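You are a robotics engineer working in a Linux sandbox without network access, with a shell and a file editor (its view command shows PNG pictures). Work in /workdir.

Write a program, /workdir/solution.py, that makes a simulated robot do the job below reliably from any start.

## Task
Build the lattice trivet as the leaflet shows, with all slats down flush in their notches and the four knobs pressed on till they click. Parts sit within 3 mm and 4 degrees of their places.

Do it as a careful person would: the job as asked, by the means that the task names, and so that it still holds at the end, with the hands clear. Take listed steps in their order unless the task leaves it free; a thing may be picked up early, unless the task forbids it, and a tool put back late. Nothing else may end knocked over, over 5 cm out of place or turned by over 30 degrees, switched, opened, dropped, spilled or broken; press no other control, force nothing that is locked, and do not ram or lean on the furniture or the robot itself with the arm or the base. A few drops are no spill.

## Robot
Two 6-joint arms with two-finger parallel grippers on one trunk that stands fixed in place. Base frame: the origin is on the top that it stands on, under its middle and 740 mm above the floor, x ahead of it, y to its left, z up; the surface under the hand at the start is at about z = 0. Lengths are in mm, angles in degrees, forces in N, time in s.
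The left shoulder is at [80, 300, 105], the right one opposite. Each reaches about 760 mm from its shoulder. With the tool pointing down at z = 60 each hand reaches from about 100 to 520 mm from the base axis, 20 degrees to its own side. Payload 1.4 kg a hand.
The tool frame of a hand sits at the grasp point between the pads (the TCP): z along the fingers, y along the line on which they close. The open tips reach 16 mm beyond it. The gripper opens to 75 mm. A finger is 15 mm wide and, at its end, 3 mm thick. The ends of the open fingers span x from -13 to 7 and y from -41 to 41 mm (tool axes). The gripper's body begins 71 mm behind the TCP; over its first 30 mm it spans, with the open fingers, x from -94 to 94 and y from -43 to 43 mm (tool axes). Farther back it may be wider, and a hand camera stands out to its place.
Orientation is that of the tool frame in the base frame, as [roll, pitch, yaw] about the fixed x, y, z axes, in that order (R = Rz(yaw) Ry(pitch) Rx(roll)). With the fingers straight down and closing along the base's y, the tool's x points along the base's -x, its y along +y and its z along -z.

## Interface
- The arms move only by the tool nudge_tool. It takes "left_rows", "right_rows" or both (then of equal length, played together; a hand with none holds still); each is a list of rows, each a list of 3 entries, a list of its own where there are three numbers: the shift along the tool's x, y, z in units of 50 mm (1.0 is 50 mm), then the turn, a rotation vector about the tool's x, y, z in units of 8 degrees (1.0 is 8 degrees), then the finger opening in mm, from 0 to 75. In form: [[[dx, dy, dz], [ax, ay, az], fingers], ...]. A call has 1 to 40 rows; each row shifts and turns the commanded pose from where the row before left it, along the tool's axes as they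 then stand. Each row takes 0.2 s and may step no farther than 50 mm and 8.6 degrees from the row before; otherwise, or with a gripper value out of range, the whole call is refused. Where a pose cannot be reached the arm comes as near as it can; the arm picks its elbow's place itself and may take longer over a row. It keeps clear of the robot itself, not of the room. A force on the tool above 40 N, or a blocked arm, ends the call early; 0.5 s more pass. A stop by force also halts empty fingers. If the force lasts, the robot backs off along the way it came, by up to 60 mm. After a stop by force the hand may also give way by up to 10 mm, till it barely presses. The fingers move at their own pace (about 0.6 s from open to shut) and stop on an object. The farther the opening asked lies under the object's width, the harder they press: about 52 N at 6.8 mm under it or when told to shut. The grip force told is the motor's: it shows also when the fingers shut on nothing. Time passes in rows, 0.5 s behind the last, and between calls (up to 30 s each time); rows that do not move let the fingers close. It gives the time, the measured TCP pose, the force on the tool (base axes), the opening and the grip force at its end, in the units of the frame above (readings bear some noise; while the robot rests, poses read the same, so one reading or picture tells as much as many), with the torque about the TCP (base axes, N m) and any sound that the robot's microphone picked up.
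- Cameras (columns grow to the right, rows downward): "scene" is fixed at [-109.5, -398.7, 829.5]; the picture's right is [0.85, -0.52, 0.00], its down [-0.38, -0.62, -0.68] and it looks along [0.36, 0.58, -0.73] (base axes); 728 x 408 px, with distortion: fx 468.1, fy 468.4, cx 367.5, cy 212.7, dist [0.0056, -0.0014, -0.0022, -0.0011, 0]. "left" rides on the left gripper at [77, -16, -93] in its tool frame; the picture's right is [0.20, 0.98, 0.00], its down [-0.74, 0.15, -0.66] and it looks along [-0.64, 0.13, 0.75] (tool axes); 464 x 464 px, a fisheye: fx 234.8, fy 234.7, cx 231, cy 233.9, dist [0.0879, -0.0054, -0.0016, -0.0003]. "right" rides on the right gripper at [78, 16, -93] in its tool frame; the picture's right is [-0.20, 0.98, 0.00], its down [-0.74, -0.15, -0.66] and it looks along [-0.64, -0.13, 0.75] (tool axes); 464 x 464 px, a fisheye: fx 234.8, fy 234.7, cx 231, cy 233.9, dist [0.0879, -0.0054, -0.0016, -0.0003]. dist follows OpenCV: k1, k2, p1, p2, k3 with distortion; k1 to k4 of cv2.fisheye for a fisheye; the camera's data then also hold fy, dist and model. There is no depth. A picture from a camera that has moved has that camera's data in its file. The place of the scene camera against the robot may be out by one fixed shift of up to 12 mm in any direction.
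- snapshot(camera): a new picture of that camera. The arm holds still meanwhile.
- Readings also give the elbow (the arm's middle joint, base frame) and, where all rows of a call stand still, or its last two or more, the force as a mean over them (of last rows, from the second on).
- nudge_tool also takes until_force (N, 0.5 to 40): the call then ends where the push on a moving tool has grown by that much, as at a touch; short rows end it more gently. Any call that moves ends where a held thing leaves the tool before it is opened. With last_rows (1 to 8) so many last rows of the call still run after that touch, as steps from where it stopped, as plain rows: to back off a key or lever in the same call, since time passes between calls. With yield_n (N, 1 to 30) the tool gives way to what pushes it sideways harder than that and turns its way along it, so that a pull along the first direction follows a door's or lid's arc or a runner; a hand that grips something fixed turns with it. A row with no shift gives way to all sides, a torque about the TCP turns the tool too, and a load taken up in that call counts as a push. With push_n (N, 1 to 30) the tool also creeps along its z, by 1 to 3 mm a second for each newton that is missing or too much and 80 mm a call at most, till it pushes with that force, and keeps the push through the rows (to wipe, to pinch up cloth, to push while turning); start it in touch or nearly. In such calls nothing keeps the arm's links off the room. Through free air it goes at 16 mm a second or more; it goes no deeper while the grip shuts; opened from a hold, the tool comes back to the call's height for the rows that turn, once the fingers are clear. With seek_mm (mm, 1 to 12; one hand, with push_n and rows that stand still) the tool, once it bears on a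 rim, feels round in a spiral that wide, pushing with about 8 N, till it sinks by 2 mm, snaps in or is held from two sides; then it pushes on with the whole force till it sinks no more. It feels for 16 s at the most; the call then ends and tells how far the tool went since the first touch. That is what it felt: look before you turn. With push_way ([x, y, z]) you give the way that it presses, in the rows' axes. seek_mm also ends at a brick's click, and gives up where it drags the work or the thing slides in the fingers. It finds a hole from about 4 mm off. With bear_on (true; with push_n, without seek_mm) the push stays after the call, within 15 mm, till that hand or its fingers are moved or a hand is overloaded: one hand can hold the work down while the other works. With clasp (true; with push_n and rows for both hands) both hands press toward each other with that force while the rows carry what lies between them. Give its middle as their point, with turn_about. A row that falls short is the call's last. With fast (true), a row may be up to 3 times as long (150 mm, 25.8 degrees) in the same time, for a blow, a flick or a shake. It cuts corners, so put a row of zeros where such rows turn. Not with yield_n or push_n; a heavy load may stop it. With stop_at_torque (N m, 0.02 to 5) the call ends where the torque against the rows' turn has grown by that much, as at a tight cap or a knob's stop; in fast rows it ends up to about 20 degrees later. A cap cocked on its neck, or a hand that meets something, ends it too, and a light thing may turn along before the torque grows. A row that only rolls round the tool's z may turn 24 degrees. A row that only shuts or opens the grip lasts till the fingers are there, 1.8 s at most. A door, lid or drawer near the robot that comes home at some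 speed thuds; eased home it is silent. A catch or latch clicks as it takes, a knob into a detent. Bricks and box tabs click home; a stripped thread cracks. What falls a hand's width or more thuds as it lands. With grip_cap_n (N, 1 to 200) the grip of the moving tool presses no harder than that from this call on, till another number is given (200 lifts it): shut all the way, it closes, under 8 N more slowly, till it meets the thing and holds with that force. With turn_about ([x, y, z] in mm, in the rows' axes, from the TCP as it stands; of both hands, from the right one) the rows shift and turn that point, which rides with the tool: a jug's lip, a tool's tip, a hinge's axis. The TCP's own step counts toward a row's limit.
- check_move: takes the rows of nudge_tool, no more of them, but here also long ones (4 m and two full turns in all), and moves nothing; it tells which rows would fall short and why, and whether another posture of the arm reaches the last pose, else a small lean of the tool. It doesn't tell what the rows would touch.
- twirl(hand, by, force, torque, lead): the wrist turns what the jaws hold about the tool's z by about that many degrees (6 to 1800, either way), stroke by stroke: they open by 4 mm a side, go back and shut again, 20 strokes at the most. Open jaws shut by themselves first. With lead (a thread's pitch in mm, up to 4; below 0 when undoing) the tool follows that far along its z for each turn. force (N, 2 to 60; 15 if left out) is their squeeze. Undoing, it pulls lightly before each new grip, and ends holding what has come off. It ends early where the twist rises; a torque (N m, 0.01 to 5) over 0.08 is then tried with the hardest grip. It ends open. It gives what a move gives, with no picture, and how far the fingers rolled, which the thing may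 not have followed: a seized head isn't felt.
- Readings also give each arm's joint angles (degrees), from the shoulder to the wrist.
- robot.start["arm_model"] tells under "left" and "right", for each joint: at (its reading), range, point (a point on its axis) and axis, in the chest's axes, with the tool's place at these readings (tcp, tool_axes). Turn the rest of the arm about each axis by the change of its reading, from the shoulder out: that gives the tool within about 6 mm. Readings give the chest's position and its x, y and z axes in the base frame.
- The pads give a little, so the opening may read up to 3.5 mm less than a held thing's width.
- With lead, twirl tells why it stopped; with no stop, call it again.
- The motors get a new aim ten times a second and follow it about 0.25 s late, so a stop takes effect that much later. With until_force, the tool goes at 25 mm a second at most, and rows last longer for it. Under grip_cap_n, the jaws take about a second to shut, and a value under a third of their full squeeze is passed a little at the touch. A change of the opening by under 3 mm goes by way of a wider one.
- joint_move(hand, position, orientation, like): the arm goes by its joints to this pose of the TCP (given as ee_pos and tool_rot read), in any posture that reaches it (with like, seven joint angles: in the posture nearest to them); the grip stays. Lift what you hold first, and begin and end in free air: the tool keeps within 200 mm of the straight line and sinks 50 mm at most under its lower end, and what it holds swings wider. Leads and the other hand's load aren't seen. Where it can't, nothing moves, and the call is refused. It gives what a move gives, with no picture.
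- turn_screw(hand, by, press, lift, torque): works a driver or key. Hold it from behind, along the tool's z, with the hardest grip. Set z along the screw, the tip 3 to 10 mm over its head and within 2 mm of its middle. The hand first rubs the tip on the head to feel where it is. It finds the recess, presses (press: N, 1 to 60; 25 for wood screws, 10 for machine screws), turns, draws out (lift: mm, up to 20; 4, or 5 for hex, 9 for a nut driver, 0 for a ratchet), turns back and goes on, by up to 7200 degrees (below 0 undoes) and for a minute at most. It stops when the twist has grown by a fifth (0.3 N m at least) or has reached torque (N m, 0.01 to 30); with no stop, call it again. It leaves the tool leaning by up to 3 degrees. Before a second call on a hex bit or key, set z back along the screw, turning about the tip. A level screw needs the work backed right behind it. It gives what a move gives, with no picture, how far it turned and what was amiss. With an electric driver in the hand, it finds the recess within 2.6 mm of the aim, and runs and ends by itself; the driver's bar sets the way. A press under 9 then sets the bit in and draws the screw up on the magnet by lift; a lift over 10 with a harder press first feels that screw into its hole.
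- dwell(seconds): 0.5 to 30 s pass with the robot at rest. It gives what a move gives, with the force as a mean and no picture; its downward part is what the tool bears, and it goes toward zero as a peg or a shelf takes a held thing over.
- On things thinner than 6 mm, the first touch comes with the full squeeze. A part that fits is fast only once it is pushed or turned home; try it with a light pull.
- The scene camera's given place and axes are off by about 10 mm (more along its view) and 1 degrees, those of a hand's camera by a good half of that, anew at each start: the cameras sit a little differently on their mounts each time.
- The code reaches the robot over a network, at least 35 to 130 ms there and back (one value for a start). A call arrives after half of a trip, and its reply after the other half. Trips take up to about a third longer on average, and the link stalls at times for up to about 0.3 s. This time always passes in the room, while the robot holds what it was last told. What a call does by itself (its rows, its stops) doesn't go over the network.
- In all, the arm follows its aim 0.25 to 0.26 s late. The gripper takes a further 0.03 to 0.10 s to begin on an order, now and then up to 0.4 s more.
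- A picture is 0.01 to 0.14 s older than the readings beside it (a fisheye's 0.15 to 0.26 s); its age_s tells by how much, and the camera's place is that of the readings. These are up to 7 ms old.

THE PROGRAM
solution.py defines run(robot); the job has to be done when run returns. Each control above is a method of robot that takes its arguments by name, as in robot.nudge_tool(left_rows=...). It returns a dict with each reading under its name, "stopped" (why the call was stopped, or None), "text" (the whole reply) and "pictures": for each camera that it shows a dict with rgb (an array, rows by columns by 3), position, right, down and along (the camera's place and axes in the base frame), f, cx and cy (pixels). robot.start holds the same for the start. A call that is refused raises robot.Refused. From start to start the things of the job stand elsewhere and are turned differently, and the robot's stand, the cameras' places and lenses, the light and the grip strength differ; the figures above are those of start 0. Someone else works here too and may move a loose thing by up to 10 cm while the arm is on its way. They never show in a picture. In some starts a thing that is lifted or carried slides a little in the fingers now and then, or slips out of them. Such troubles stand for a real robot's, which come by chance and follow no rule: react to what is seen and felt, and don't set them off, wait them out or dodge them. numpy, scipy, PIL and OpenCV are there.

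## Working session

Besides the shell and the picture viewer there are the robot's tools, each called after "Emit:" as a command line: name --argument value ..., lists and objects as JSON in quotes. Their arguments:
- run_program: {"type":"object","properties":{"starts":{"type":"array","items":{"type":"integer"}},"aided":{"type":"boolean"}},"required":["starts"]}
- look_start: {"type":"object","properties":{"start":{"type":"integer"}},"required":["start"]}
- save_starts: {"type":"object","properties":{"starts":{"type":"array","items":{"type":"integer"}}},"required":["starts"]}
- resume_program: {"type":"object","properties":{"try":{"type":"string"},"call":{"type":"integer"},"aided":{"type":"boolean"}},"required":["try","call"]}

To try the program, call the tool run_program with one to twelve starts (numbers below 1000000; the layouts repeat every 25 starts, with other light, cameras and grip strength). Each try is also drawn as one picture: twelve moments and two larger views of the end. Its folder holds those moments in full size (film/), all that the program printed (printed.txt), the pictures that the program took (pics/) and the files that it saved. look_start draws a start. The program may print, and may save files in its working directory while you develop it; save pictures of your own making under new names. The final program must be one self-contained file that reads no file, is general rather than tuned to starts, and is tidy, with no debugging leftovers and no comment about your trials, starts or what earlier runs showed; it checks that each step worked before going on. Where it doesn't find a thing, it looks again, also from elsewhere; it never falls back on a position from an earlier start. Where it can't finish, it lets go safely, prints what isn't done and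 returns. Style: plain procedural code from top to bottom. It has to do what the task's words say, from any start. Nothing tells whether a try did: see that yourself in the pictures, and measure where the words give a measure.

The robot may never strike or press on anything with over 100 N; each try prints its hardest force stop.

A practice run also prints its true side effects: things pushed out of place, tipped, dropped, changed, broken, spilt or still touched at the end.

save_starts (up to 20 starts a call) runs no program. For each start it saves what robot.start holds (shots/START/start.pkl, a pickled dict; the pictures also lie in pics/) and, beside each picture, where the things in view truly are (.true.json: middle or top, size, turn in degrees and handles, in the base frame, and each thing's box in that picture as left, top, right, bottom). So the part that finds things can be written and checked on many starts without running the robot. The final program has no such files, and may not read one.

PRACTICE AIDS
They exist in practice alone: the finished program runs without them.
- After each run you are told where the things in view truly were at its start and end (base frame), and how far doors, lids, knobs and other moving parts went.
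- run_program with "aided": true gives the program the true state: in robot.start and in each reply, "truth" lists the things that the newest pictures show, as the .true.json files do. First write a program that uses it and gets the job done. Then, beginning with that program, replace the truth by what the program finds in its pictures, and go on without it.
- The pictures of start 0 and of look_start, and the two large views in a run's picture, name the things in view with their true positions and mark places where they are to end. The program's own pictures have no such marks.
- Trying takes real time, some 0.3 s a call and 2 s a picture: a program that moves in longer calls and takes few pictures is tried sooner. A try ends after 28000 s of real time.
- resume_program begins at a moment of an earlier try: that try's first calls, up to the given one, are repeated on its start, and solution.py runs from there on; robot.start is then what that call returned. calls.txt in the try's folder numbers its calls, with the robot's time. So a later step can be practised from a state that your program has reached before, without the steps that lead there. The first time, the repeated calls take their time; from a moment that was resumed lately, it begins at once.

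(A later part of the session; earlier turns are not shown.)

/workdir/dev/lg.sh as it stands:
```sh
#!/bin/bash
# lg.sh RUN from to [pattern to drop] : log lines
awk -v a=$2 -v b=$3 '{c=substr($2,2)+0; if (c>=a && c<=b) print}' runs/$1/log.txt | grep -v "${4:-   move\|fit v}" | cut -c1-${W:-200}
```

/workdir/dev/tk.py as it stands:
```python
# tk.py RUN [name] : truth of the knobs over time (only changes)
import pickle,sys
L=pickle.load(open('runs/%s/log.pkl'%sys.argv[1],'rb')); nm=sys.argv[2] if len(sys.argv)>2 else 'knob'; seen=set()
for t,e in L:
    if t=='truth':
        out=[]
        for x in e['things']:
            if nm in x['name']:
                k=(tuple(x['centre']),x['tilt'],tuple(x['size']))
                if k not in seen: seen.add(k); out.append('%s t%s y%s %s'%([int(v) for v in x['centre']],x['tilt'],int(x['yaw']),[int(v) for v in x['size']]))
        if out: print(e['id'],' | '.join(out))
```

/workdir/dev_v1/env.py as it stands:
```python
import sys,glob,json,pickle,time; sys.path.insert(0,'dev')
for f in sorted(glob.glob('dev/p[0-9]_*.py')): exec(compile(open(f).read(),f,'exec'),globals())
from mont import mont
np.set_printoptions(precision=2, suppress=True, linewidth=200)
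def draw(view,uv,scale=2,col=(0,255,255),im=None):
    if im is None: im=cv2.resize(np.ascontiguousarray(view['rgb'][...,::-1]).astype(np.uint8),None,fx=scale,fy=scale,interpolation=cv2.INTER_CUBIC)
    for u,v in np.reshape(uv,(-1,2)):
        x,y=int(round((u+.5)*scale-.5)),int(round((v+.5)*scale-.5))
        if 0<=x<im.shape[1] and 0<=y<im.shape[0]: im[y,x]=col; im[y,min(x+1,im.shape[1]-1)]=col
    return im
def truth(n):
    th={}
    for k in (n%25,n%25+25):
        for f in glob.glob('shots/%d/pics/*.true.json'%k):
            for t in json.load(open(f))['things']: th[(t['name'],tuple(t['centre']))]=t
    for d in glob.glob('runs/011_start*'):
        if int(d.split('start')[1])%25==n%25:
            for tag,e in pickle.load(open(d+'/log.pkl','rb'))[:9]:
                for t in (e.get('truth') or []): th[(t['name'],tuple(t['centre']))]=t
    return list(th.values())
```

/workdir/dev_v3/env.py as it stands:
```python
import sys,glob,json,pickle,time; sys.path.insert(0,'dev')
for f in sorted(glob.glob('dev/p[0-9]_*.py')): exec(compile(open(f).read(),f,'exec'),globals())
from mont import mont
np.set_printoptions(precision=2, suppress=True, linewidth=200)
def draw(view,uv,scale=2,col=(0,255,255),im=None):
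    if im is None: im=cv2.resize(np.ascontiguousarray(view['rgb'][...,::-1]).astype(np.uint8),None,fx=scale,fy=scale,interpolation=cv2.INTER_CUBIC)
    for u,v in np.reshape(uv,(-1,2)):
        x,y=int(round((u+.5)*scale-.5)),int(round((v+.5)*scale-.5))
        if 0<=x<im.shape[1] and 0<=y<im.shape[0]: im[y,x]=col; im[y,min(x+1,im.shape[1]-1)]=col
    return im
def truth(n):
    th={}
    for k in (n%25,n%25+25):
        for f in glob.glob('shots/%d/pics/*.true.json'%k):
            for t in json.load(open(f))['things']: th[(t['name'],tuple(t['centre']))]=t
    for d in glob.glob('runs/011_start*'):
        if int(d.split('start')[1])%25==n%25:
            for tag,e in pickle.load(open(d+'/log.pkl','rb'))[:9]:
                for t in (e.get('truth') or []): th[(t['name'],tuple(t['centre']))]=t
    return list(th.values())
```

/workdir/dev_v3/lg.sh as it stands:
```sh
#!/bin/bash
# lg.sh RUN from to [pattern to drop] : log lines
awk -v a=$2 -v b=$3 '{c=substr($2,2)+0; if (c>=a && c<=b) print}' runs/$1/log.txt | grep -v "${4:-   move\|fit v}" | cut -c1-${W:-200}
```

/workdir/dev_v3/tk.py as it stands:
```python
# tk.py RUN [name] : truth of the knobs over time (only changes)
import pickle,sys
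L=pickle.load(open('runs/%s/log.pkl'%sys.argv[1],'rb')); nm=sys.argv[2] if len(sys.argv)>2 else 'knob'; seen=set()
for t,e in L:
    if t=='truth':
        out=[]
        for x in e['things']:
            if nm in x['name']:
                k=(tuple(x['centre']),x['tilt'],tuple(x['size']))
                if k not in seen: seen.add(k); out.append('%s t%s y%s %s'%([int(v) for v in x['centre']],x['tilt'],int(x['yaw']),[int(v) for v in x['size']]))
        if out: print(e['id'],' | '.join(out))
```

View /workdir/runs/018_start28/film.png

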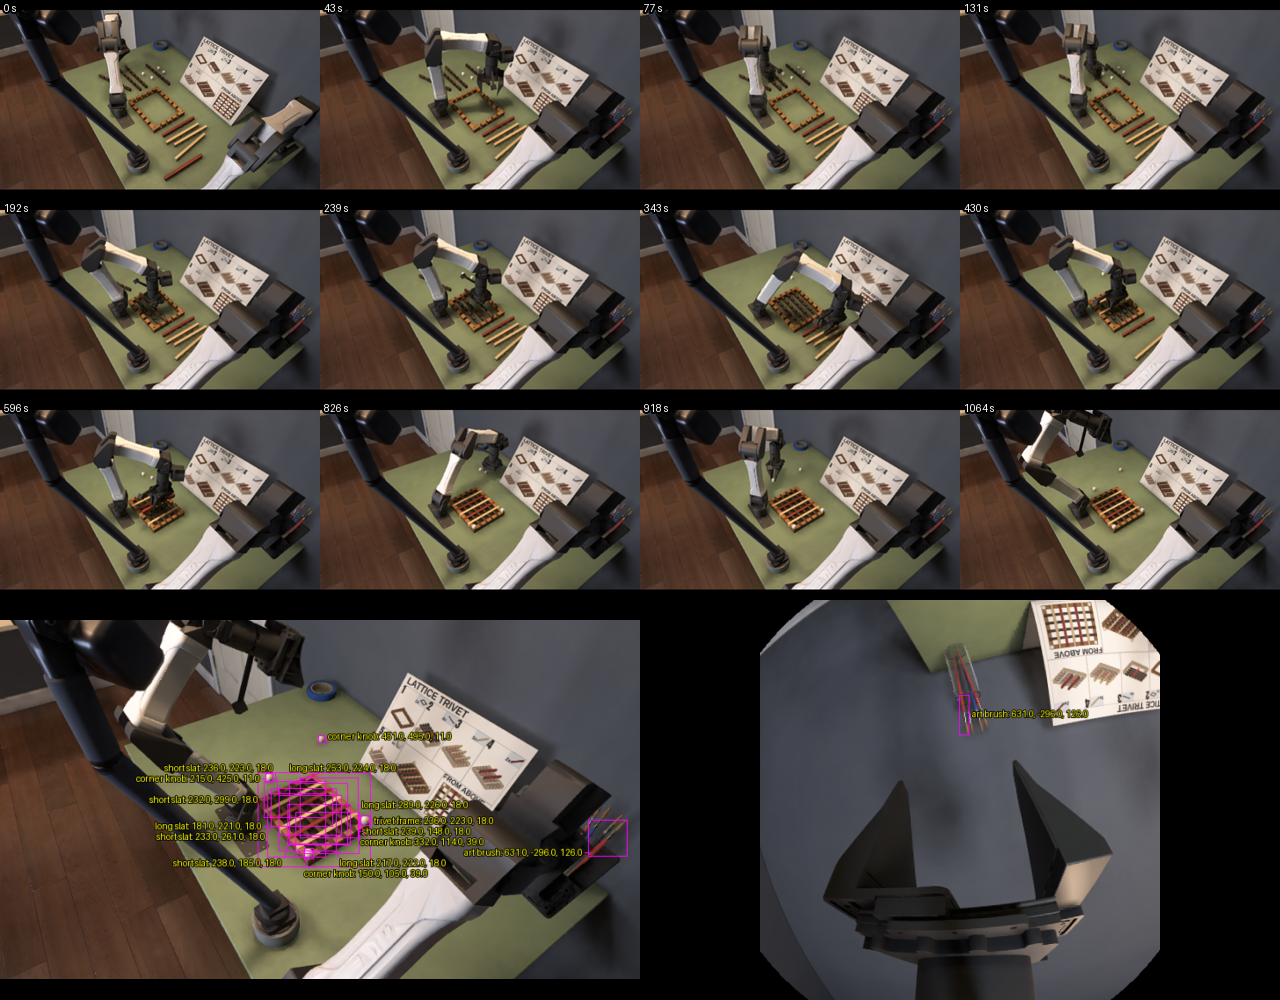

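```bash
cd /workdir; W=190 dev/lg.sh 018_start28 362 452 "fit v\|colour\|parts\|   move" | tail -n 60; echo; W=190 dev/lg.sh 018_start32 355 396 "fit v\|colour\|parts\|   move" | tail -n 30
```

```text
 722 c363   TABLE 0.3 at (455,463,-66)
 732 c368 TAKEN knob 20.2 [-1.35  0.01  0.05 -0.06 -0.26 -0.08]
 732 c369    check:  the arm would meet the robot's body; short by 5.0 mm and 0.0 degrees; no clear posture reaches the last pose from here; it does with the tool turned by [-15.0, -3.0, 1.0
 732 c369    KEYS {'left hand would fall short': "row 26, 27, 28 (row 26: the arm would meet the robot's body; short by 5.0 mm and"}
 732 c370    check: left hand would fall short: row 31, 32, 33 (row 31: the arm would meet the robot's body; short by 4.0 mm and 0.0 degrees; another posture of the arm reaches the last pose
 732 c371    check: left hand would fall short: row 31, 32 (row 31: the arm would meet the robot's body; short by 4.0 mm and 0.0 degrees; another posture of the arm reaches the last pose)
 732 c372    check: left hand would fall short: row 31, 32, 33, 34 (row 31: the arm would meet the robot's body; short by 4.0 mm and 0.0 degrees; another posture of the arm reaches the last 
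 732 c373    check: left hand would fall short: row 32, 33, 34 (row 32: the arm would meet the robot's body; short by 6.0 mm and 0.0 degrees; another posture of the arm reaches the last pose
 732 c374    check:  the arm would meet the robot's body; short by 5.0 mm and 0.0 degrees; no clear posture reaches the last pose from here; it does with the tool turned by [-15.0, -3.0, 1.0
 732 c375    check:  the arm would meet the robot's body; short by 6.0 mm and 0.0 degrees; no clear posture reaches the last pose from here; it does with the tool turned by [-15.0, -3.0, 1.0
 732 c376    check: left hand would fall short: row 31, 32, 33 (row 31: the arm would meet the robot's body; short by 4.0 mm and 0.0 degrees; another posture of the arm reaches the last pose
 732 c376 travel TROUBLE there is no free way
 732 c376 knob part: there is no free way
 747 c383 PUT
 747 c383 PLAN knob left (448,518,-72) x4/l10 cost 2 True cpu 0.1
 750 c386 PLAN knob left (450,518,-72) x4/l10 cost -3 True cpu 0.1
 756 c388   TABLE 1.3 at (450,518,-72)
 766 c393 TAKEN knob 20.1 [-0.61 -0.01  1.01  0.11 -0.46 -0.14]
 766 c394    check: : the arm would meet the robot's body; short by 7.0 mm and 0.0 degrees; no clear posture reaches the last pose from here; it does with the tool turned by [-12.0, 8.0, 3.0
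 766 c395    check: : the arm would meet the robot's body; short by 4.0 mm and 0.0 degrees; no clear posture reaches the last pose from here; it does with the tool turned by [-12.0, 8.0, 3.0
 766 c396    check: : the arm would meet the robot's body; short by 6.0 mm and 0.0 degrees; no clear posture reaches the last pose from here; it does with the tool turned by [-12.0, 8.0, 3.0
 766 c397    check: : the arm would meet the robot's body; short by 4.0 mm and 0.0 degrees; no clear posture reaches the last pose from here; it does with the tool turned by [-12.0, 8.0, 3.0
 766 c398    check: : the arm would meet the robot's body; short by 5.0 mm and 0.0 degrees; no clear posture reaches the last pose from here; it does with the tool turned by [-12.0, 8.0, 3.0
 766 c399    check: : the arm would meet the robot's body; short by 5.0 mm and 0.0 degrees; no clear posture reaches the last pose from here; it does with the tool turned by [-12.0, 8.0, 3.0
 766 c400    check: : the arm would meet the robot's body; short by 5.0 mm and 0.0 degrees; no clear posture reaches the last pose from here; it does with the tool turned by [-12.0, 8.0, 3.0
 766 c401    check: : the arm would meet the robot's body; short by 4.0 mm and 0.0 degrees; no clear posture reaches the last pose from here; it does with the tool turned by [-12.0, 8.0, 3.0
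 766 c401 travel TROUBLE there is no free way
 766 c401 knob part: there is no free way
 780 c408 PUT
 780 c408 PLAN knob left (455,498,-72) x5/l15 cost 2 True cpu 0.1
 783 c411 PLAN knob left (452,499,-72) x5/l15 cost -3 True cpu 0.1
 789 c413   TABLE 1.3 at (452,499,-72)
 802 c419 TAKEN knob 20.4 [ 1.17  0.03 -0.07 -0.17  0.18 -0.21]
 802 c420    check:  the arm would meet the robot's body; short by 5.0 mm and 0.0 degrees; no clear posture reaches the last pose from here; it does with the tool turned by [-12.0, -8.0, 3.0
 802 c421    check:  the arm would meet the robot's body; short by 5.0 mm and 0.0 degrees; no clear posture reaches the last pose from here; it does with the tool turned by [-12.0, -8.0, 3.0
 802 c422    check:  the arm would meet the robot's body; short by 4.0 mm and 0.0 degrees; no clear posture reaches the last pose from here; it does with the tool turned by [-12.0, -8.0, 3.0
 802 c423    check:  the arm would meet the robot's body; short by 6.0 mm and 0.0 degrees; no clear posture reaches the last pose from here; it does with the tool turned by [-12.0, -8.0, 3.0
 802 c424    check:  the arm would meet the robot's body; short by 7.0 mm and 0.0 degrees; no clear posture reaches the last pose from here; it does with the tool turned by [-12.0, -8.0, 3.0
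 802 c425    check:  the arm would meet the robot's body; short by 7.0 mm and 0.0 degrees; no clear posture reaches the last pose from here; it does with the tool turned by [-12.0, -8.0, 3.0
 802 c426    check:  the arm would meet the robot's body; short by 6.0 mm and 0.0 degrees; no clear posture reaches the last pose from here; it does with the tool turned by [-12.0, -8.0, 3.0
 802 c427    check:  the arm would meet the robot's body; short by 4.0 mm and 0.0 degrees; no clear posture reaches the last pose from here; it does with the tool turned by [-12.0, -8.0, 3.0
 802 c427 travel TROUBLE there is no free way
 802 c427 knob part: there is no free way
 814 c431 PUT
 814 c431 PLAN knob left (468,458,-72) x4/l5 cost 2 True cpu 0.1
 817 c434 PLAN knob left (471,458,-78) x4/l5 cost -3 True cpu 0.1
 823 c436   TABLE 0.3 at (471,458,-78)
 833 c441 TAKEN knob 19.9 [-1.07 -0.02  0.99  0.11 -0.35  0.02]
 833 c442    check: left hand would fall short: row 29 (row 29: the arm would meet the robot's body; short by 4.0 mm and 0.0 degrees; another posture of the arm reaches the last pose)
 833 c443    check: left hand would fall short: row 34 (row 34: the arm would meet the robot's body; short by 4.0 mm and 0.0 degrees; another posture of the arm reaches the last pose)
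 833 c444    check: left hand would fall short: row 34 (row 34: the arm would meet the robot's body; short by 6.0 mm and 0.0 degrees; another posture of the arm reaches the last pose)
 842 c448   MISS [ 0.72 -4.34 40.73 -0.89 -1.39 -0.77] frame (234,223,-87) load [ 1.86 -0.03 22.19  0.11  5.35  0.01]
 843 c449    KEYS {'left hand out of reach, approached as far as the arm can': "row 1 (row 1: the arm would meet the robot's body; short by 6.0 mm and 3.0 degre"}
 843 c449    TEXT ["left hand out of reach, approached as far as the arm can: row 1 (row 1: the arm would meet the robot's body; short by 6.0 mm and 3.0 degrees)"]
 844 c450 follow TROUBLE the move was cut short: out of reach
 844 c450 knob part: the move was cut short: out of reach

 707 c355   TABLE -3.1 at (374,530,90)
 717 c360 TAKEN knob 19.9 [ 1.94 -0.03 -0.31  0.17  0.6   0.13]
 717 c361    check: 3: the arm would meet the robot's body; short by 6.0 mm and 1.0 degrees; no clear posture reaches the last pose from here; it does with the tool turned by [2.0, 15.0, 0.0
 717 c361    KEYS {'left hand would fall short': "row 13, 14, 15, 16, 17, 18, 19 (row 13: the arm would meet the robot's body; sho"}
 717 c362    check: 8: the arm would meet the robot's body; short by 8.0 mm and 2.0 degrees; no clear posture reaches the last pose from here; it does with the tool turned by [2.0, 15.0, 0.0
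 717 c363    check: 8: the arm would meet the robot's body; short by 7.0 mm and 1.0 degrees; no clear posture reaches the last pose from here; it does with the tool turned by [2.0, 15.0, 0.0
 717 c364    check: 3: the arm would meet the robot's body; short by 7.0 mm and 2.0 degrees; no clear posture reaches the last pose from here; it does with the tool turned by [1.0, 15.0, 0.0
 717 c365    check: 9: the arm would meet the robot's body; short by 5.0 mm and 2.0 degrees; no clear posture reaches the last pose from here; it does with the tool turned by [1.0, 15.0, 0.0
 717 c366    check: 8: the arm would meet the robot's body; short by 9.0 mm and 2.0 degrees; no clear posture reaches the last pose from here; it does with the tool turned by [2.0, 15.0, 0.0
 717 c367    check: 7: the arm would meet the robot's body; short by 7.0 mm and 1.0 degrees; no clear posture reaches the last pose from here; it does with the tool turned by [2.0, 15.0, 0.0
 717 c368    check: 8: the arm would meet the robot's body; short by 7.0 mm and 0.0 degrees; no clear posture reaches the last pose from here; it does with the tool turned by [2.0, 15.0, 0.0
 717 c368 travel TROUBLE there is no free way
 717 c368 knob part: there is no free way
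 733 c375 PUT
 733 c375 PLAN knob left (372,555,114) x4/l0 cost 6 True cpu 0.1
 736 c378 PLAN knob left (370,549,114) x4/l0 cost 3 True cpu 0.1
 742 c380   TABLE -3.0 at (370,549,114)
 755 c386 TAKEN knob 19.8 [-0.79  0.01 -0.2  -0.05 -0.1  -0.06]
 755 c387    check:  the arm would meet the robot's body; short by 8.0 mm and 3.0 degrees; no clear posture reaches the last pose from here; it does with the tool turned by [-19.0, 23.0, 0.0
 755 c388    check: 8: the arm would meet the robot's body; short by 3.0 mm and 1.0 degrees; no clear posture reaches the last pose from here; it does with the tool turned by [2.0, 15.0, 0.0
 755 c389    check: the arm would meet the robot's body; short by 10.0 mm and 1.0 degrees; no clear posture reaches the last pose from here; it does with the tool turned by [-19.0, 23.0, 0.0
 755 c390    check:  the arm would meet the robot's body; short by 7.0 mm and 4.0 degrees; no clear posture reaches the last pose from here; it does with the tool turned by [-19.0, 23.0, 0.0
 755 c391    check:  the arm would meet the robot's body; short by 5.0 mm and 1.0 degrees; no clear posture reaches the last pose from here; it does with the tool turned by [-19.0, 23.0, 0.0
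 755 c392    check:  the arm would meet the robot's body; short by 5.0 mm and 2.0 degrees; no clear posture reaches the last pose from here; it does with the tool turned by [-19.0, 23.0, 0.0
 755 c393    check: 0: the arm would meet the robot's body; short by 8.0 mm and 1.0 degrees; no clear posture reaches the last pose from here; it does with the tool turned by [2.0, 15.0, 0.0
 755 c394    check:  the arm would meet the robot's body; short by 3.0 mm and 1.0 degrees; no clear posture reaches the last pose from here; it does with the tool turned by [-19.0, 23.0, 0.0
 755 c394 travel TROUBLE there is no free way
 755 c394 knob part: there is no free way
```

```bash
cd /workdir; W=190 dev/lg.sh 018_start33 165 216 "fit v\|colour\|parts" | tail -n 70
```

```text
 334 c165    move 11 z97 miss [-0.46  1.86 -0.13  0.34  0.33  0.18] F [0.1, 0.1, 0.1] w 11.3
 335 c167   MISS [ 0.77  1.34 62.57  0.17  0.7   0.17] frame (266,179,82) load [-36.99   0.13  25.87   0.15  -1.01  -0.28]
 339 c168    move 8 z59 miss [-1.06  1.31 -2.29  0.23  0.4   0.27] F [0.8, 0.3, -1.5] w 11.3
 339 c169   MISS [-1.98  1.6  23.4   0.17  0.19  0.36] frame (266,179,82) load [-36.83   0.26  25.12   0.07  -0.76  -0.36]
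 342 c170    move 7 z58 miss [-0.65 -0.7  -1.75  0.11  0.26 -0.15] F [-0.1, 0.4, -1.2] w 11.3
 342 c171   MISS [-0.73 -0.89 23.19  0.15  0.17 -0.09] frame (267,179,82) load [-36.81   0.29  25.05   0.02  -0.66  -0.38]
 346 c172    move 7 z58 miss [ 0.24 -0.3  -0.71  0.09  0.36  0.3 ] F [0.1, 0.4, -0.4] w 11.3
 346 c173   MISS [ 0.26 -0.28 24.2  -0.02  0.31  0.24] frame (266,179,82) load [-36.79   0.34  24.9    0.06  -0.6   -0.39]
 349 c174    move 5 z45 miss [ 0.34 -0.66 -0.19 -0.39 -0.07  0.15] F [-1.3, 0.7, 0.7] w 11.3
 349 c174   HEIGHT [ 0.49 -0.68 11.9 ]
 352 c175    move 6 z30 miss [ 0.5  -0.83  5.43 -0.5  -0.17  0.15] F [0.4, -0.3, 4.6] w 11.3
 352 c176   MISS [-0.49 -0.63  2.6  -0.49 -0.17  0.02] frame (268,179,82) load [-36.79   0.34  24.9    0.06  -0.6   -0.39]
 357 c178    move 7 z88 miss [ 0.37 -0.62  1.34 -0.38  0.   -0.05] F [1.1, -0.3, 0.6] w 28.0
 360 c180    move 6 z80 miss [ 0.67 -1.46  1.13 -0.32  0.05 -0.15] F [1.3, -1.3, 0.1] w 28.0
 360 c181 PLACED pale [-0.    0.11 -0.17 -0.02  0.05  0.03]
 360 c181 BUILT pale
 360 c181 PLAN pale left (290,-112,-8) x-35/l0 cost 8 True cpu 0.0
 364 c183    KEYS {'left hand out of reach, approached as far as the arm can': 'row 11 (row 11: joint 4 at its end (1 is at the shoulder); short by 6.0 mm and 0'}
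 364 c183    TEXT ['left hand out of reach, approached as far as the arm can: row 11 (row 11: joint 4 at its end (1 is at the shoulder); short by 6.0 mm and 0.0 degrees)']
 365 c184 follow TROUBLE the move was cut short: out of reach
 365 c184 travel TROUBLE the move was cut short: out of reach
 365 c184 pale part: the move was cut short: out of reach
 365 c185 PLAN pale left (290,-112,-8) x-35/l0 cost 22 True cpu 0.0
 368 c187    move 5 z95 miss [-1.2   2.74  3.51 -1.18 -0.44 -0.17] F [-3.9, 7.9, -3.4] w 28.0
 368 c188 PLAN pale left (287,-110,-7) x1/l-5 cost 17 True cpu 0.0
 372 c190    move 5 z95 miss [ 0.65 -1.32 -0.36 -1.09 -0.41 -0.22] F [2.7, -5.3, 1.8] w 28.0
 372 c191 PLAN pale left (289,-109,-7) x1/l-5 cost 17 True cpu 0.0
 376 c192    move 6 z57 miss [-1.66  1.24 -5.03 -0.14  0.26 -0.13] F [4.1, -5.7, 1.6] w 28.0
 380 c194    move 7 z32 miss [-4.1  -0.11 10.29 -1.46  0.22  0.02] F [-0.9, 0.3, 1.4] w 28.0
 383 c196    TEXT ['left hand out of reach, approached as far as the arm can: row 9 (row 9: joint 4 at its end (1 is at the shoulder); short by 10.0 mm and 0.0 degrees)']
 384 c197 follow TROUBLE the move was cut short: out of reach
 384 c197 pick_up TROUBLE the move was cut short: out of reach
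 384 c197 take TROUBLE the move was cut short: out of reach
 384 c197 pale part: the move was cut short: out of reach
 385 c198    TEXT ['left hand out of reach, approached as far as the arm can: row 1 (row 1: joint 4 at its end (1 is at the shoulder); short by 3.0 mm and 1.0 degrees)']
 386 c199 follow TROUBLE the move was cut short: out of reach
 386 c199 pale part: the move was cut short: out of reach
 387 c200    TEXT ['left hand out of reach, approached as far as the arm can: row 2 (row 2: joint 4 at its end (1 is at the shoulder); short by 4.0 mm and 0.0 degrees)']
 388 c201 follow TROUBLE the move was cut short: out of reach
 388 c201 pale part: the move was cut short: out of reach
 389 c202    TEXT ['left hand out of reach, approached as far as the arm can: row 1 (row 1: joint 4 at its end (1 is at the shoulder); short by 3.0 mm and 1.0 degrees)']
 389 c203 follow TROUBLE the move was cut short: out of reach
 389 c203 pale part: the move was cut short: out of reach
 390 c204    TEXT ['left hand out of reach, approached as far as the arm can: row 2 (row 2: joint 4 at its end (1 is at the shoulder); short by 4.0 mm and 0.0 degrees)']
 391 c205 follow TROUBLE the move was cut short: out of reach
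 391 c205 pale part: the move was cut short: out of reach
 392 c206    TEXT ['left hand out of reach, approached as far as the arm can: row 1 (row 1: joint 4 at its end (1 is at the shoulder); short by 3.0 mm and 1.0 degrees)']
 393 c207 follow TROUBLE the move was cut short: out of reach
 393 c207 pale part: the move was cut short: out of reach
 394 c208    TEXT ['left hand out of reach, approached as far as the arm can: row 2 (row 2: joint 4 at its end (1 is at the shoulder); short by 4.0 mm and 0.0 degrees)']
 395 c209 follow TROUBLE the move was cut short: out of reach
 395 c209 pale part: the move was cut short: out of reach
 396 c210    TEXT ['left hand out of reach, approached as far as the arm can: row 1 (row 1: joint 4 at its end (1 is at the shoulder); short by 3.0 mm and 1.0 degrees)']
 396 c211 follow TROUBLE the move was cut short: out of reach
 396 c211 pale part: the move was cut short: out of reach
 397 c212    TEXT ['left hand out of reach, approached as far as the arm can: row 1 (row 1: joint 4 at its end (1 is at the shoulder); short by 3.0 mm and 1.0 degrees)']
 398 c213 follow TROUBLE the move was cut short: out of reach
 398 c213 pale part: the move was cut short: out of reach
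 398 c213 FAILED pale
 399 c214    TEXT ['left hand out of reach, approached as far as the arm can: row 1 (row 1: joint 4 at its end (1 is at the shoulder); short by 3.0 mm and 1.0 degrees)']
 400 c215 follow TROUBLE the move was cut short: out of reach
```

```bash
cd /workdir; sed -n 181,203p runs/018_start33/calls.txt | cut -c1-260; cat dev/rl.py; cat /tmp/r3.py
```

```text
181 360.0 s snapshot
182 361.0 s check_move
183 363.8 s nudge_tool
184 364.6 s joint_move
185 364.7 s snapshot
186 365.7 s check_move
187 368.1 s nudge_tool
188 368.2 s snapshot
189 369.6 s check_move
190 372.1 s nudge_tool
191 372.2 s snapshot
192 376.0 s nudge_tool
193 376.1 s snapshot
194 379.5 s nudge_tool
195 380.9 s nudge_tool
196 383.4 s nudge_tool
197 384.2 s joint_move
198 385.0 s nudge_tool
199 385.8 s joint_move
200 387.0 s nudge_tool
201 387.8 s joint_move
202 388.6 s nudge_tool
203 389.4 s joint_move
# load a run's views
exec(open('dev/env.py').read())
class Run:
    def __init__(s,d):
        s.d='runs/'+d; s.LOG=pickle.load(open(s.d+'/log.pkl','rb'))
        s.states=[e for t,e in s.LOG if t=='state']; s.fits={}
        for t,e in s.LOG:
            if t=='fit': s.fits.setdefault(e['view']['id'],[]).append(e)
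    def cell(s,i):
        c=[e for e in s.states if e['id']<=i]; return (c[-1] if c else s.states[0])['cell']
    def view(s,i,name='left'):
        v=dict(s.fits[i][0]['view']); v['rgb']=cv2.imread(s.d+'/v%04d.png'%i)[...,::-1].copy(); v['arm']=a=s.cell(i)[v.get('name',name)]
        v['open']=open_pixels(v,a['camera'],v['opening']); v['classes'],v['bright']=colour_classes(v); return v
exec(open('dev/rl.py').read())
r=Run(sys.argv[1]); a,b=int(sys.argv[2]),int(sys.argv[3])
for t,e in r.LOG:
    if t=='move' and a<=e['id']<=b:
        p=e['path']; print(e['id'],len(p),e['free'],'q',p[-1].round(0),'way',np.sign((p[-1]-p[-2]).round(2)).astype(int),'err',(e['q']-p[-1]).round(1),'lag',e['lag'].round(1).ravel())
```

```bash
cd /workdir; W=190 dev/lg.sh 018_start41 365 470 "fit v\|colour\|   move\|parts" | tail -n 70; python3 dev/tk.py 018_start41 frame | tail -n 20
```

```text
 689 c366   MISS [-0.28  0.23  1.37 -0.39  0.19 -0.09] frame (370,181,47) load [ 2.9   0.06 21.51 -0.11  9.81  0.1 ]
 692 c367   HEIGHT [0.02 1.21 0.17]
 694 c368   HEIGHT [ 0.03  1.52 -0.6 ]
 697 c369   HEIGHT [-0.05  1.55 -1.14]
 697 c369   PRESSED False
 697 c369   HEIGHT [ 0.44  1.62 -1.2 ]
 704 c372   MISS [ 0.32  0.08  0.43 -0.82 -3.1   0.82] frame (373,183,46) load [ 3.01 -0.03 21.51 -0.11  9.81  0.1 ]
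 708 c374   MISS [ 0.31  0.11  0.31 -0.8  -2.56  0.54] frame (375,184,46) load [ 2.99 -0.02 21.51 -0.11  9.81  0.1 ]
 714 c376 see_both TROUBLE the frame is not where it was
 714 c376 knob part: the frame is not where it was
 748 c393 PUT
 785 c417 KNOWN left [ 0.08 -0.03 -0.53 -0.62 -0.12  2.51 -0.19  0.07 -0.04] cam [-0.54 -4.08 -4.02 -0.6  -0.3  -0.11] frame (482,397,123) leaflet (520,104,-42) cpu 7.4
 785 c417 PLAN knob left (600,268,-126) x4/l10 cost 22 True cpu 0.0
 796 c420 PLAN knob left (600,268,-126) x4/l10 cost 14 True cpu 0.0
 798 c421    KEYS {'left hand out of reach, approached as far as the arm can': 'row 1 (row 1: joint 6 at its end (1 is at the shoulder); short by 10.0 mm and 1.'}
 798 c421    TEXT ['left hand out of reach, approached as far as the arm can: row 1 (row 1: joint 6 at its end (1 is at the shoulder); short by 10.0 mm and 1.0 degrees)']
 799 c422 follow TROUBLE the move was cut short: out of reach
 799 c422 feel_table TROUBLE the move was cut short: out of reach
 799 c422 take TROUBLE the move was cut short: out of reach
 799 c422 knob part: the move was cut short: out of reach
 799 c423 PLAN knob left (600,268,120) x5/l15 cost 26 True cpu 0.3
 810 c427 PLAN knob left (600,264,120) x5/l15 cost 16 True cpu 0.0
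 817 c429   TABLE 0.9 at (600,264,120)
 830 c435 TAKEN knob 20.5 [ 0.66  0.02  0.83 -0.21  0.11  0.19]
 835 c439   MISS [-0.16  2.3  37.75 -0.07 -0.52 -0.54] frame (482,397,123) load [ 5.4   0.01 21.15 -0.18 14.89  0.22]
 839 c441   MISS [ 2.86  0.34 23.32 -1.16 -0.51  1.18] frame (482,395,123) load [ 5.22 -0.04 21.15 -0.18 14.89  0.22]
 843 c443   MISS [-5.04 -1.6  23.22 -1.41 -0.32  0.41] frame (482,395,123) load [12.25  0.77 21.15 -0.18 14.89  0.22]
 847 c445   MISS [-1.57 -0.17 23.15 -1.02  0.15  0.64] frame (482,396,123) load [13.41  0.32 21.15 -0.18 14.89  0.22]
 851 c447   MISS [-4.45 -1.31 23.19 -1.05  0.41  0.53] frame (481,395,123) load [16.69  0.8  21.15 -0.18 14.89  0.22]
 855 c449 see_both TROUBLE the part is not in the fingers as it should be
 855 c449 knob part: the part is not in the fingers as it should be
 876 c460 PUT
 876 c460 PLAN knob left (298,455,48) x4/l0 cost 1 True cpu 0.1
 880 c463 PLAN knob left (294,455,42) x4/l0 cost -5 True cpu 0.1
 887 c465   TABLE 1.2 at (294,455,42)
7 [365, 179, 18] t0 y-133 [250, 200, 36]
372 [368, 179, 25] t3 y-134 [250, 200, 36]
374 [371, 181, 29] t5 y-134 [250, 200, 36]
376 [375, 181, 34] t7 y-135 [250, 200, 36]
380 [395, 222, 36] t9 y-101 [250, 200, 36]
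383 [397, 241, 38] t8 y-118 [250, 200, 36]
386 [412, 293, 37] t10 y-87 [250, 200, 36]
389 [472, 400, 39] t12 y-56 [250, 200, 36]
396 [476, 398, 18] t0 y-57 [250, 200, 36]
506 [477, 398, 18] t0 y-57 [250, 200, 36]
549 [478, 397, 18] t0 y-57 [250, 200, 36]
669 [478, 398, 18] t0 y-57 [250, 200, 36]
685 [479, 398, 18] t0 y-57 [250, 200, 36]
724 [481, 396, 18] t0 y-57 [250, 200, 36]
728 [481, 397, 18] t0 y-57 [250, 200, 36]
755 [482, 396, 18] t0 y-57 [250, 200, 36]
```

```bash
cd /workdir; W=190 dev/lg.sh 018_start41 345 378 "fit v\|colour\|parts" | tail -n 70; python3 dev/tk.py 018_start41 knob | tail -n 30; grep -h "heard\|snap\|click" runs/018_start41/log.txt | head
```

```text
 649 c346    move 7 z80 miss [ 0.98 -0.37  0.76 -0.26 -0.08 -0.05] F [0.4, -0.9, 1.1] w 28.2
 649 c347 PLACED red [ 0.09 -0.06 -0.24  0.02  0.05 -0.02]
 649 c347 BUILT red
 649 c347 PLAN knob left (585,280,-120) x4/l10 cost 14 True cpu 0.0
 655 c349    move 16 z89 miss [-0.72 -1.37  3.87 -0.12 -0.21 -0.14] F [4.7, -1.0, 2.3] w 38.0
 655 c350 PLAN knob left (588,282,-120) x4/l10 cost 8 True cpu 0.1
 659 c351    move 6 z41 miss [ 0.31 -0.24  0.82 -0.12 -0.39 -0.27] F [2.0, -0.6, 1.0] w 38.0
 662 c352    move 9 z8 miss [-0.4  -0.76  6.14  0.14  0.02 -0.29] F [4.1, -0.8, 5.0] w 38.0
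 662 c352   TABLE -2.1 at (588,282,-120)
 665 c353    move 5 z45 miss [ 0.49  0.06 -2.23  0.07 -0.28 -0.23] F [-2.5, 0.6, 0.1] w 38.0
 668 c355    move 7 z19 miss [-1.99 -0.1  -2.62  0.13  0.37 -0.04] F [-4.2, 1.7, -0.3] w 38.0
 671 c356    move 7 z19 miss [-0.92 -0.6   0.66 -0.12  0.18  0.11] F [-1.1, -0.9, 0.1] w 38.0
 676 c358    move 9 z89 miss [-4.19  0.17 -5.28  0.05  1.33 -0.03] F [1.3, -1.0, -0.1] w 20.4
 676 c358 TAKEN knob 20.4 [ 0.92  0.02  0.81 -0.11  0.19  0.09]
 680 c360    move 16 z90 miss [ 1.29 -1.46 -0.09 -0.18 -0.2  -0.18] F [1.2, 0.1, 0.1] w 20.4
 681 c362   MISS [ 4.86  0.67 40.98 -0.34 -0.98  0.22] frame (370,182,47) load [ 3.04  0.03 21.51 -0.11  9.81  0.1 ]
 685 c363    move 7 z61 miss [ 0.84 -0.36 -0.07 -0.2  -0.06 -0.11] F [2.0, 0.2, 0.9] w 20.4
 685 c364   MISS [-0.04  0.56 13.16 -0.1  -0.1  -0.1 ] frame (370,181,47) load [ 3.06  0.06 21.51 -0.11  9.81  0.1 ]
 689 c365    move 7 z48 miss [ 0.35  0.21  1.3  -0.14  0.28 -0.16] F [5.4, -0.3, 3.3] w 20.4
 689 c366   MISS [-0.28  0.23  1.37 -0.39  0.19 -0.09] frame (370,181,47) load [ 2.9   0.06 21.51 -0.11  9.81  0.1 ]
 692 c367    move 4 z38 miss [ 0.94  0.77 10.17 -0.09  0.2  -0.02] F [6.3, -1.2, 8.1] w 20.4
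 692 c367   HEIGHT [0.02 1.21 0.17]
 694 c368    move 4 z28 miss [ 0.99  0.83 19.42 -0.02 -0.29 -0.29] F [5.4, -1.3, 12.2] w 20.4
 694 c368   HEIGHT [ 0.03  1.52 -0.6 ]
 697 c369    move 5 z16 miss [ 0.75  0.53 30.88  0.53 -0.86 -0.72] F [5.6, -2.8, 19.1] w 20.4
 697 c369   HEIGHT [-0.05  1.55 -1.14]
 697 c369   PRESSED False
 697 c369   HEIGHT [ 0.44  1.62 -1.2 ]
 700 c370    move 10 z46 miss [ 4.   -0.15  6.1   0.05 -1.2  -0.37] F [-0.4, 0.4, 0.2] w 20.0
 704 c371    move 7 z64 miss [ 5.45 -0.31 -1.51 -0.09 -1.06 -0.14] F [2.4, 0.9, -0.7] w 20.0
 704 c372   MISS [ 0.32  0.08  0.43 -0.82 -3.1   0.82] frame (373,183,46) load [ 3.01 -0.03 21.51 -0.11  9.81  0.1 ]
 708 c373    move 7 z75 miss [ 3.26  1.23 -4.83 -0.8  -0.12  0.37] F [3.5, 0.7, -1.4] w 20.0
 708 c374   MISS [ 0.31  0.11  0.31 -0.8  -2.56  0.54] frame (375,184,46) load [ 2.99 -0.02 21.51 -0.11  9.81  0.1 ]
 714 c375    move 7 z83 miss [ 4.36  0.55 -2.56 -0.64 -0.64  0.08] F [0.6, 1.0, -1.0] w 19.7
 714 c376 see_both TROUBLE the frame is not where it was
 714 c376 knob part: the frame is not where it was
 720 c377    move 6 z89 miss [ 5.74  0.25 -3.33 -0.66 -0.92  0.23] F [3.6, 0.6, -0.6] w 19.7
620 [347, 441, 61] t5 y-155 [22, 21, 22]
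624 [347, 441, 61] t6 y-155 [22, 21, 22]
626 [348, 441, 61] t7 y-155 [22, 21, 22]
631 [296, 455, 61] t10 y-96 [22, 21, 22]
638 [290, 453, 11] t0 y-101 [22, 21, 22]
651 [342, 438, 63] t1 y173 [22, 21, 22]
653 [344, 438, 61] t3 y173 [22, 21, 22]
657 [340, 444, 39] t0 y-152 [22, 21, 22] | [344, 439, 61] t3 y173 [22, 21, 22]
659 [345, 439, 61] t4 y172 [22, 21, 22]
663 [345, 440, 61] t5 y173 [22, 21, 22]
669 [345, 440, 61] t6 y173 [22, 21, 22]
674 [293, 456, 66] t6 y-98 [22, 21, 22]
681 [285, 451, 11] t0 y-98 [22, 21, 22]
694 [339, 446, 66] t1 y-17 [22, 21, 22]
696 [340, 445, 60] t2 y-16 [22, 21, 22]
698 [340, 444, 60] t2 y-17 [22, 21, 22]
706 [341, 444, 39] t0 y-152 [22, 21, 22]
717 [293, 449, 72] t1 y-95 [22, 21, 22]
724 [342, 442, 39] t0 y-152 [22, 21, 22] | [288, 447, 11] t0 y-100 [22, 21, 22]
728 [343, 443, 39] t0 y-152 [22, 21, 22]
737 [334, 445, 71] t1 y10 [22, 21, 22]
739 [341, 440, 61] t2 y9 [22, 21, 22]
741 [343, 444, 60] t1 y9 [22, 21, 22]
743 [343, 443, 60] t1 y9 [22, 21, 22]
747 [342, 444, 60] t3 y9 [22, 21, 22]
749 [343, 444, 39] t0 y-152 [22, 21, 22] | [342, 444, 60] t4 y9 [22, 21, 22]
751 [341, 447, 61] t4 y9 [22, 21, 22]
753 [338, 450, 61] t4 y10 [22, 21, 22]
755 [344, 443, 39] t0 y-152 [22, 21, 22] | [325, 455, 37] t2 y9 [22, 21, 22]
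760 [303, 466, 70] t1 y-93 [22, 21, 22]
```

```bash
cd /workdir; W=170 dev/lg.sh 018_start30 195 262 "fit v\|colour\|parts\|   move" | tail -n 60
```

```text
 385 c195 KNOWN right [ 1.62  0.29 -0.26 -1.93  1.37  0.83  0.5  -0.17 -0.41] cam [-2.65  3.32  3.53 -0.24 -0.27  0.47] frame (271,129,-82) leaflet (434,124,-1) cpu 6.2
 385 c195 PLAN pale left (278,-165,180) x-35/l10 cost 27 True cpu 0.1
 405 c200 PLAN pale right (258,-171,-1) x0/l4 cost 31 False cpu 0.1
 419 c205 PLAN pale left (274,-163,-179) x-35/l10 cost 22 True cpu 0.0
 433 c210 PLAN pale right (259,-170,-1) x0/l4 cost 31 False cpu 0.1
 446 c215 PLAN pale left (273,-163,-179) x-35/l10 cost 22 True cpu 0.0
 460 c220 PLAN pale right (259,-170,-0) x0/l4 cost 31 False cpu 0.1
 474 c225 PLAN pale left (273,-162,-179) x-35/l10 cost 22 True cpu 0.0
 488 c230 PLAN pale right (259,-171,-0) x0/l4 cost 31 False cpu 0.1
 502 c235 PLAN pale left (273,-162,-179) x-35/l10 cost 22 True cpu 0.0
 516 c240 PLAN pale right (259,-170,-0) x0/l4 cost 31 False cpu 0.1
 530 c245 PLAN pale left (273,-162,-179) x-35/l10 cost 22 True cpu 0.0
 544 c250 PLAN pale right (258,-170,-0) x0/l4 cost 31 False cpu 0.1
 558 c255 pale part: no pale part could be taken
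 558 c256 PLAN pale left (265,-165,180) x-35/l10 cost 33 True cpu 0.1
 573 c261 PLAN pale right (259,-168,-0) x40/l-4 cost 35 False cpu 0.1
```

```bash
cd /workdir; cat dev/t13.py | head -60; cat dev/x_scan.py | head -50; cat dev/env.py; ls runs/012*/ | head -20
```

```text
exec(open('dev/env.py').read())
import re
out=pickle.load(open('runs/012_start0/log.pkl','rb'))[0][1]['out']
L=make_arm(pickle.load(open('shots/0/start.pkl','rb')),'left')
R=[250,250]+list(range(240,30,-6))
line=''
for g,z,roll,lean,t in out:
    m=re.search(r'\(row (\d+): ([^;]*);',t)
    k=int(m.group(1))-1 if m else None
    q,sp=solve(L,polar_pose(L,0,R[k],z,roll)@pose(turn=[0,lean,0]))
    line+=' %3d %-5s sp%4.0f |'%(R[k],m.group(2)[-4:],sp)
    if lean==30: print('z',z,'roll %4d'%roll,line); line=''
def run(robot):
    s=robot.start; L=make_arm(s,'left'); out=[]
    def rows(poses):
        aims=np.array(poses); steps=gap(inv(np.concatenate([[L['aim']],aims[:-1]]))@aims)
        return [[list(t[:3]/50),list(t[3:]/8),g] for t in steps]
    for g in (30.,):
      for z in (22,50,75):
        for roll in (0,30,60,90,115,-60,-90,-115):
            for lean in (-30,-15,0,15,30):
                P=[polar_pose(L,0,250,100),polar_pose(L,0,250,100,roll/2)]+[polar_pose(L,0,r,z,roll)@pose(turn=[0,lean,0]) for r in range(240,30,-6)]
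                t=robot.check_move(left_rows=rows(P))['text']
                out.append((g,z,roll,lean,t))
    note('scan',out=out); save_log()
import sys,glob,json,pickle,time; sys.path.insert(0,'dev')
for f in sorted(glob.glob('dev/p[0-9]_*.py')): exec(compile(open(f).read(),f,'exec'),globals())
from mont import mont
np.set_printoptions(precision=2, suppress=True, linewidth=200)
def draw(view,uv,scale=2,col=(0,255,255),im=None):
    if im is None: im=cv2.resize(np.ascontiguousarray(view['rgb'][...,::-1]).astype(np.uint8),None,fx=scale,fy=scale,interpolation=cv2.INTER_CUBIC)
    for u,v in np.reshape(uv,(-1,2)):
        x,y=int(round((u+.5)*scale-.5)),int(round((v+.5)*scale-.5))
        if 0<=x<im.shape[1] and 0<=y<im.shape[0]: im[y,x]=col; im[y,min(x+1,im.shape[1]-1)]=col
    return im
def truth(n):
    th={}
    for k in (n%25,n%25+25):
        for f in glob.glob('shots/%d/pics/*.true.json'%k):
            for t in json.load(open(f))['things']: th[(t['name'],tuple(t['centre']))]=t
    for d in glob.glob('runs/011_start*'):
        if int(d.split('start')[1])%25==n%25:
            for tag,e in pickle.load(open(d+'/log.pkl','rb'))[:9]:
                for t in (e.get('truth') or []): th[(t['name'],tuple(t['centre']))]=t
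    return list(th.values())
calls.txt
film
film.png
log.pkl
pics
printed.txt
solution.py
```

```bash
cd /workdir; grep -h "PRESSED\|heard\|snap" runs/018_start*/log.txt | cut -c1-100 | awk '{ $1=""; $2=""; print }' | sort | uniq -c; for s in 26 45 47 49 63 29; do grep -h -B9 "PRESSED" runs/018_start$s/log.txt | grep "MISS\|TEXT\|HEIGHT\|PRESSED" | cut -c1-75; done | head -120
```

```text
     10   KEYS {'heard': 'snap'}
      1   PRESSED False
     36   PRESSED True
     36   TEXT ['heard: snap']
 772 c421   MISS [-0.53 -0.52  1.48 -0.02  0.27  0.24] frame (327,197,43) l
 775 c422    TEXT ['heard: snap']
 775 c422   HEIGHT [0.02 0.03 0.09]
 775 c422   HEIGHT [0.02 0.03 0.09]
 775 c422   HEIGHT [0.02 0.03 0.09]
 775 c422   PRESSED True
 815 c443   MISS [-0.32 -0.3   2.44 -0.12  0.31 -0.12] frame (326,194,42) l
 818 c444    TEXT ['heard: snap']
 818 c444   HEIGHT [-0.42 -0.56  1.19]
 818 c444   HEIGHT [-0.42 -0.56  1.19]
 818 c444   HEIGHT [-0.42 -0.56  1.19]
 818 c444   PRESSED True
 945 c504   MISS [-1.06 -0.55  2.47 -0.53 -0.16 -0.09] frame (324,194,43) l
 945 c504   HEIGHT [-1.06 -0.55  2.47]
 945 c504   HEIGHT [-1.06 -0.55  2.47]
 945 c504   HEIGHT [-1.06 -0.55  2.47]
 945 c504   PRESSED True
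1030 c544   MISS [ 0.06 -0.17  1.34 -0.15  0.32  0.09] frame (327,194,43) l
1033 c545    TEXT ['heard: snap']
1033 c545   HEIGHT [ 0.27 -0.2   0.27]
1033 c545   HEIGHT [ 0.27 -0.2   0.27]
1033 c545   HEIGHT [ 0.27 -0.2   0.27]
1033 c545   PRESSED True
 555 c295   MISS [-0.25  0.17  1.57 -0.24 -0.28 -0.08] frame (386,164,45) l
 555 c295   HEIGHT [-0.25  0.17  1.57]
 555 c295   HEIGHT [-0.25  0.17  1.57]
 555 c295   HEIGHT [-0.25  0.17  1.57]
 555 c295   PRESSED True
 629 c333   MISS [-0.6  -0.42  3.49  0.03 -0.21 -0.02] frame (388,163,46) l
 632 c334    TEXT ['heard: snap']
 632 c334   HEIGHT [-0.46  0.27  0.4 ]
 632 c334   HEIGHT [-0.46  0.27  0.4 ]
 632 c334   HEIGHT [-0.46  0.27  0.4 ]
 632 c334   PRESSED True
 736 c385   MISS [-0.24 -0.19  1.07  0.1   0.05  0.28] frame (388,160,45) l
 736 c385   HEIGHT [-0.24 -0.19  1.07]
 736 c385   HEIGHT [-0.24 -0.19  1.07]
 736 c385   HEIGHT [-0.24 -0.19  1.07]
 736 c385   PRESSED True
 818 c424   MISS [-0.47 -0.43  1.38 -0.32  0.27 -0.02] frame (387,162,45) l
 818 c424   HEIGHT [-0.47 -0.43  1.38]
 818 c424   HEIGHT [-0.47 -0.43  1.38]
 818 c424   HEIGHT [-0.47 -0.43  1.38]
 818 c424   PRESSED True
 599 c327   MISS [-1.26 -0.12  1.82 -0.33  0.24  0.03] frame (337,205,49) l
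 599 c327   HEIGHT [-1.26 -0.12  1.82]
 599 c327   HEIGHT [-1.26 -0.12  1.82]
 599 c327   HEIGHT [-1.26 -0.12  1.82]
 599 c327   PRESSED True
 660 c360   MISS [-0.58 -0.21  0.85  0.08  0.11 -0.04] frame (337,203,50) l
 660 c360   HEIGHT [-0.58 -0.21  0.85]
 660 c360   HEIGHT [-0.58 -0.21  0.85]
 660 c360   HEIGHT [-0.58 -0.21  0.85]
 660 c360   PRESSED True
 714 c389   MISS [-0.23 -0.13  3.49  0.26  0.17 -0.05] frame (336,200,49) l
 716 c390    TEXT ['heard: snap']
 716 c390   HEIGHT [-0.01  0.53  0.46]
 716 c390   HEIGHT [-0.01  0.53  0.46]
 716 c390   HEIGHT [-0.01  0.53  0.46]
 716 c390   PRESSED True
 795 c428   MISS [-0.07 -0.27  1.06 -0.13  0.09  0.5 ] frame (337,201,49) l
 795 c428   HEIGHT [-0.07 -0.27  1.06]
 795 c428   HEIGHT [-0.07 -0.27  1.06]
 795 c428   HEIGHT [-0.07 -0.27  1.06]
 795 c428   PRESSED True
 706 c394   MISS [-0.99 -0.19  1.82 -0.09  0.35  0.1 ] frame (368,176,44) l
 709 c395    TEXT ['heard: snap']
 709 c395   HEIGHT [-0.9   0.1   0.49]
 709 c395   HEIGHT [-0.9   0.1   0.49]
 709 c395   HEIGHT [-0.9   0.1   0.49]
 709 c395   PRESSED True
 758 c420   MISS [-0.7  -0.23  1.84  0.08  0.17  0.12] frame (366,173,44) l
 761 c421    TEXT ['heard: snap']
 761 c421   HEIGHT [-1.18 -0.21  0.17]
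 761 c421   HEIGHT [-1.18 -0.21  0.17]
 761 c421   HEIGHT [-1.18 -0.21  0.17]
 761 c421   PRESSED True
 850 c465   MISS [-0.23 -0.12  0.41 -0.22 -0.02 -0.17] frame (365,174,44) l
 850 c465   HEIGHT [-0.23 -0.12  0.41]
 850 c465   HEIGHT [-0.23 -0.12  0.41]
 850 c465   HEIGHT [-0.23 -0.12  0.41]
 850 c465   PRESSED True
 945 c511   MISS [-0.29 -0.17  1.25 -0.13 -0.07  0.02] frame (366,174,45) l
 948 c512    TEXT ['heard: snap']
 948 c512   HEIGHT [-0.    0.02 -0.07]
 948 c512   HEIGHT [-0.    0.02 -0.07]
 948 c512   HEIGHT [-0.    0.02 -0.07]
 948 c512   PRESSED True
 633 c352   MISS [-0.79 -0.12  1.37  0.06  0.59  0.13] frame (338,201,54) l
 633 c352   HEIGHT [-0.79 -0.12  1.37]
 633 c352   HEIGHT [-0.79 -0.12  1.37]
 633 c352   HEIGHT [-0.79 -0.12  1.37]
 633 c352   PRESSED True
 709 c392   MISS [-0.61 -0.02  1.48 -0.07 -0.06 -0.01] frame (339,199,54) l
 712 c393    TEXT ['heard: snap']
 712 c393   HEIGHT [-0.05  0.   -0.1 ]
 712 c393   HEIGHT [-0.05  0.   -0.1 ]
 712 c393   HEIGHT [-0.05  0.   -0.1 ]
 712 c393   PRESSED True
 815 c446   MISS [-0.32  0.15  1.76  0.06 -0.16 -0.15] frame (337,197,53) l
 818 c447    TEXT ['heard: snap']
 818 c447   HEIGHT [-0.3  -0.24  0.74]
 818 c447   HEIGHT [-0.3  -0.24  0.74]
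 818 c447   HEIGHT [-0.3  -0.24  0.74]
 818 c447   PRESSED True
 898 c485   MISS [-0.59  0.25  1.44 -0.04  0.6  -0.06] frame (338,197,53) l
 902 c486    TEXT ['heard: snap']
 902 c486   HEIGHT [-0.23 -0.65  0.21]
 902 c486   HEIGHT [-0.23 -0.65  0.21]
 902 c486   HEIGHT [-0.23 -0.65  0.21]
 902 c486   PRESSED True
 695 c381   MISS [-0.58 -0.36  6.48  0.17 -0.02  0.05] frame (385,178,43) l
 698 c382    TEXT ['heard: snap']
 698 c382   HEIGHT [-0.21 -0.94  0.65]
 698 c382   HEIGHT [-0.21 -0.94  0.65]
 698 c382   HEIGHT [-0.21 -0.94  0.65]
 698 c382   PRESSED True
 752 c410   MISS [-0.78  0.32  2.87  0.22  0.15 -0.04] frame (387,175,43) l
 752 c410   HEIGHT [-0.78  0.32  2.87]
 752 c410   HEIGHT [-0.78  0.32  2.87]
```

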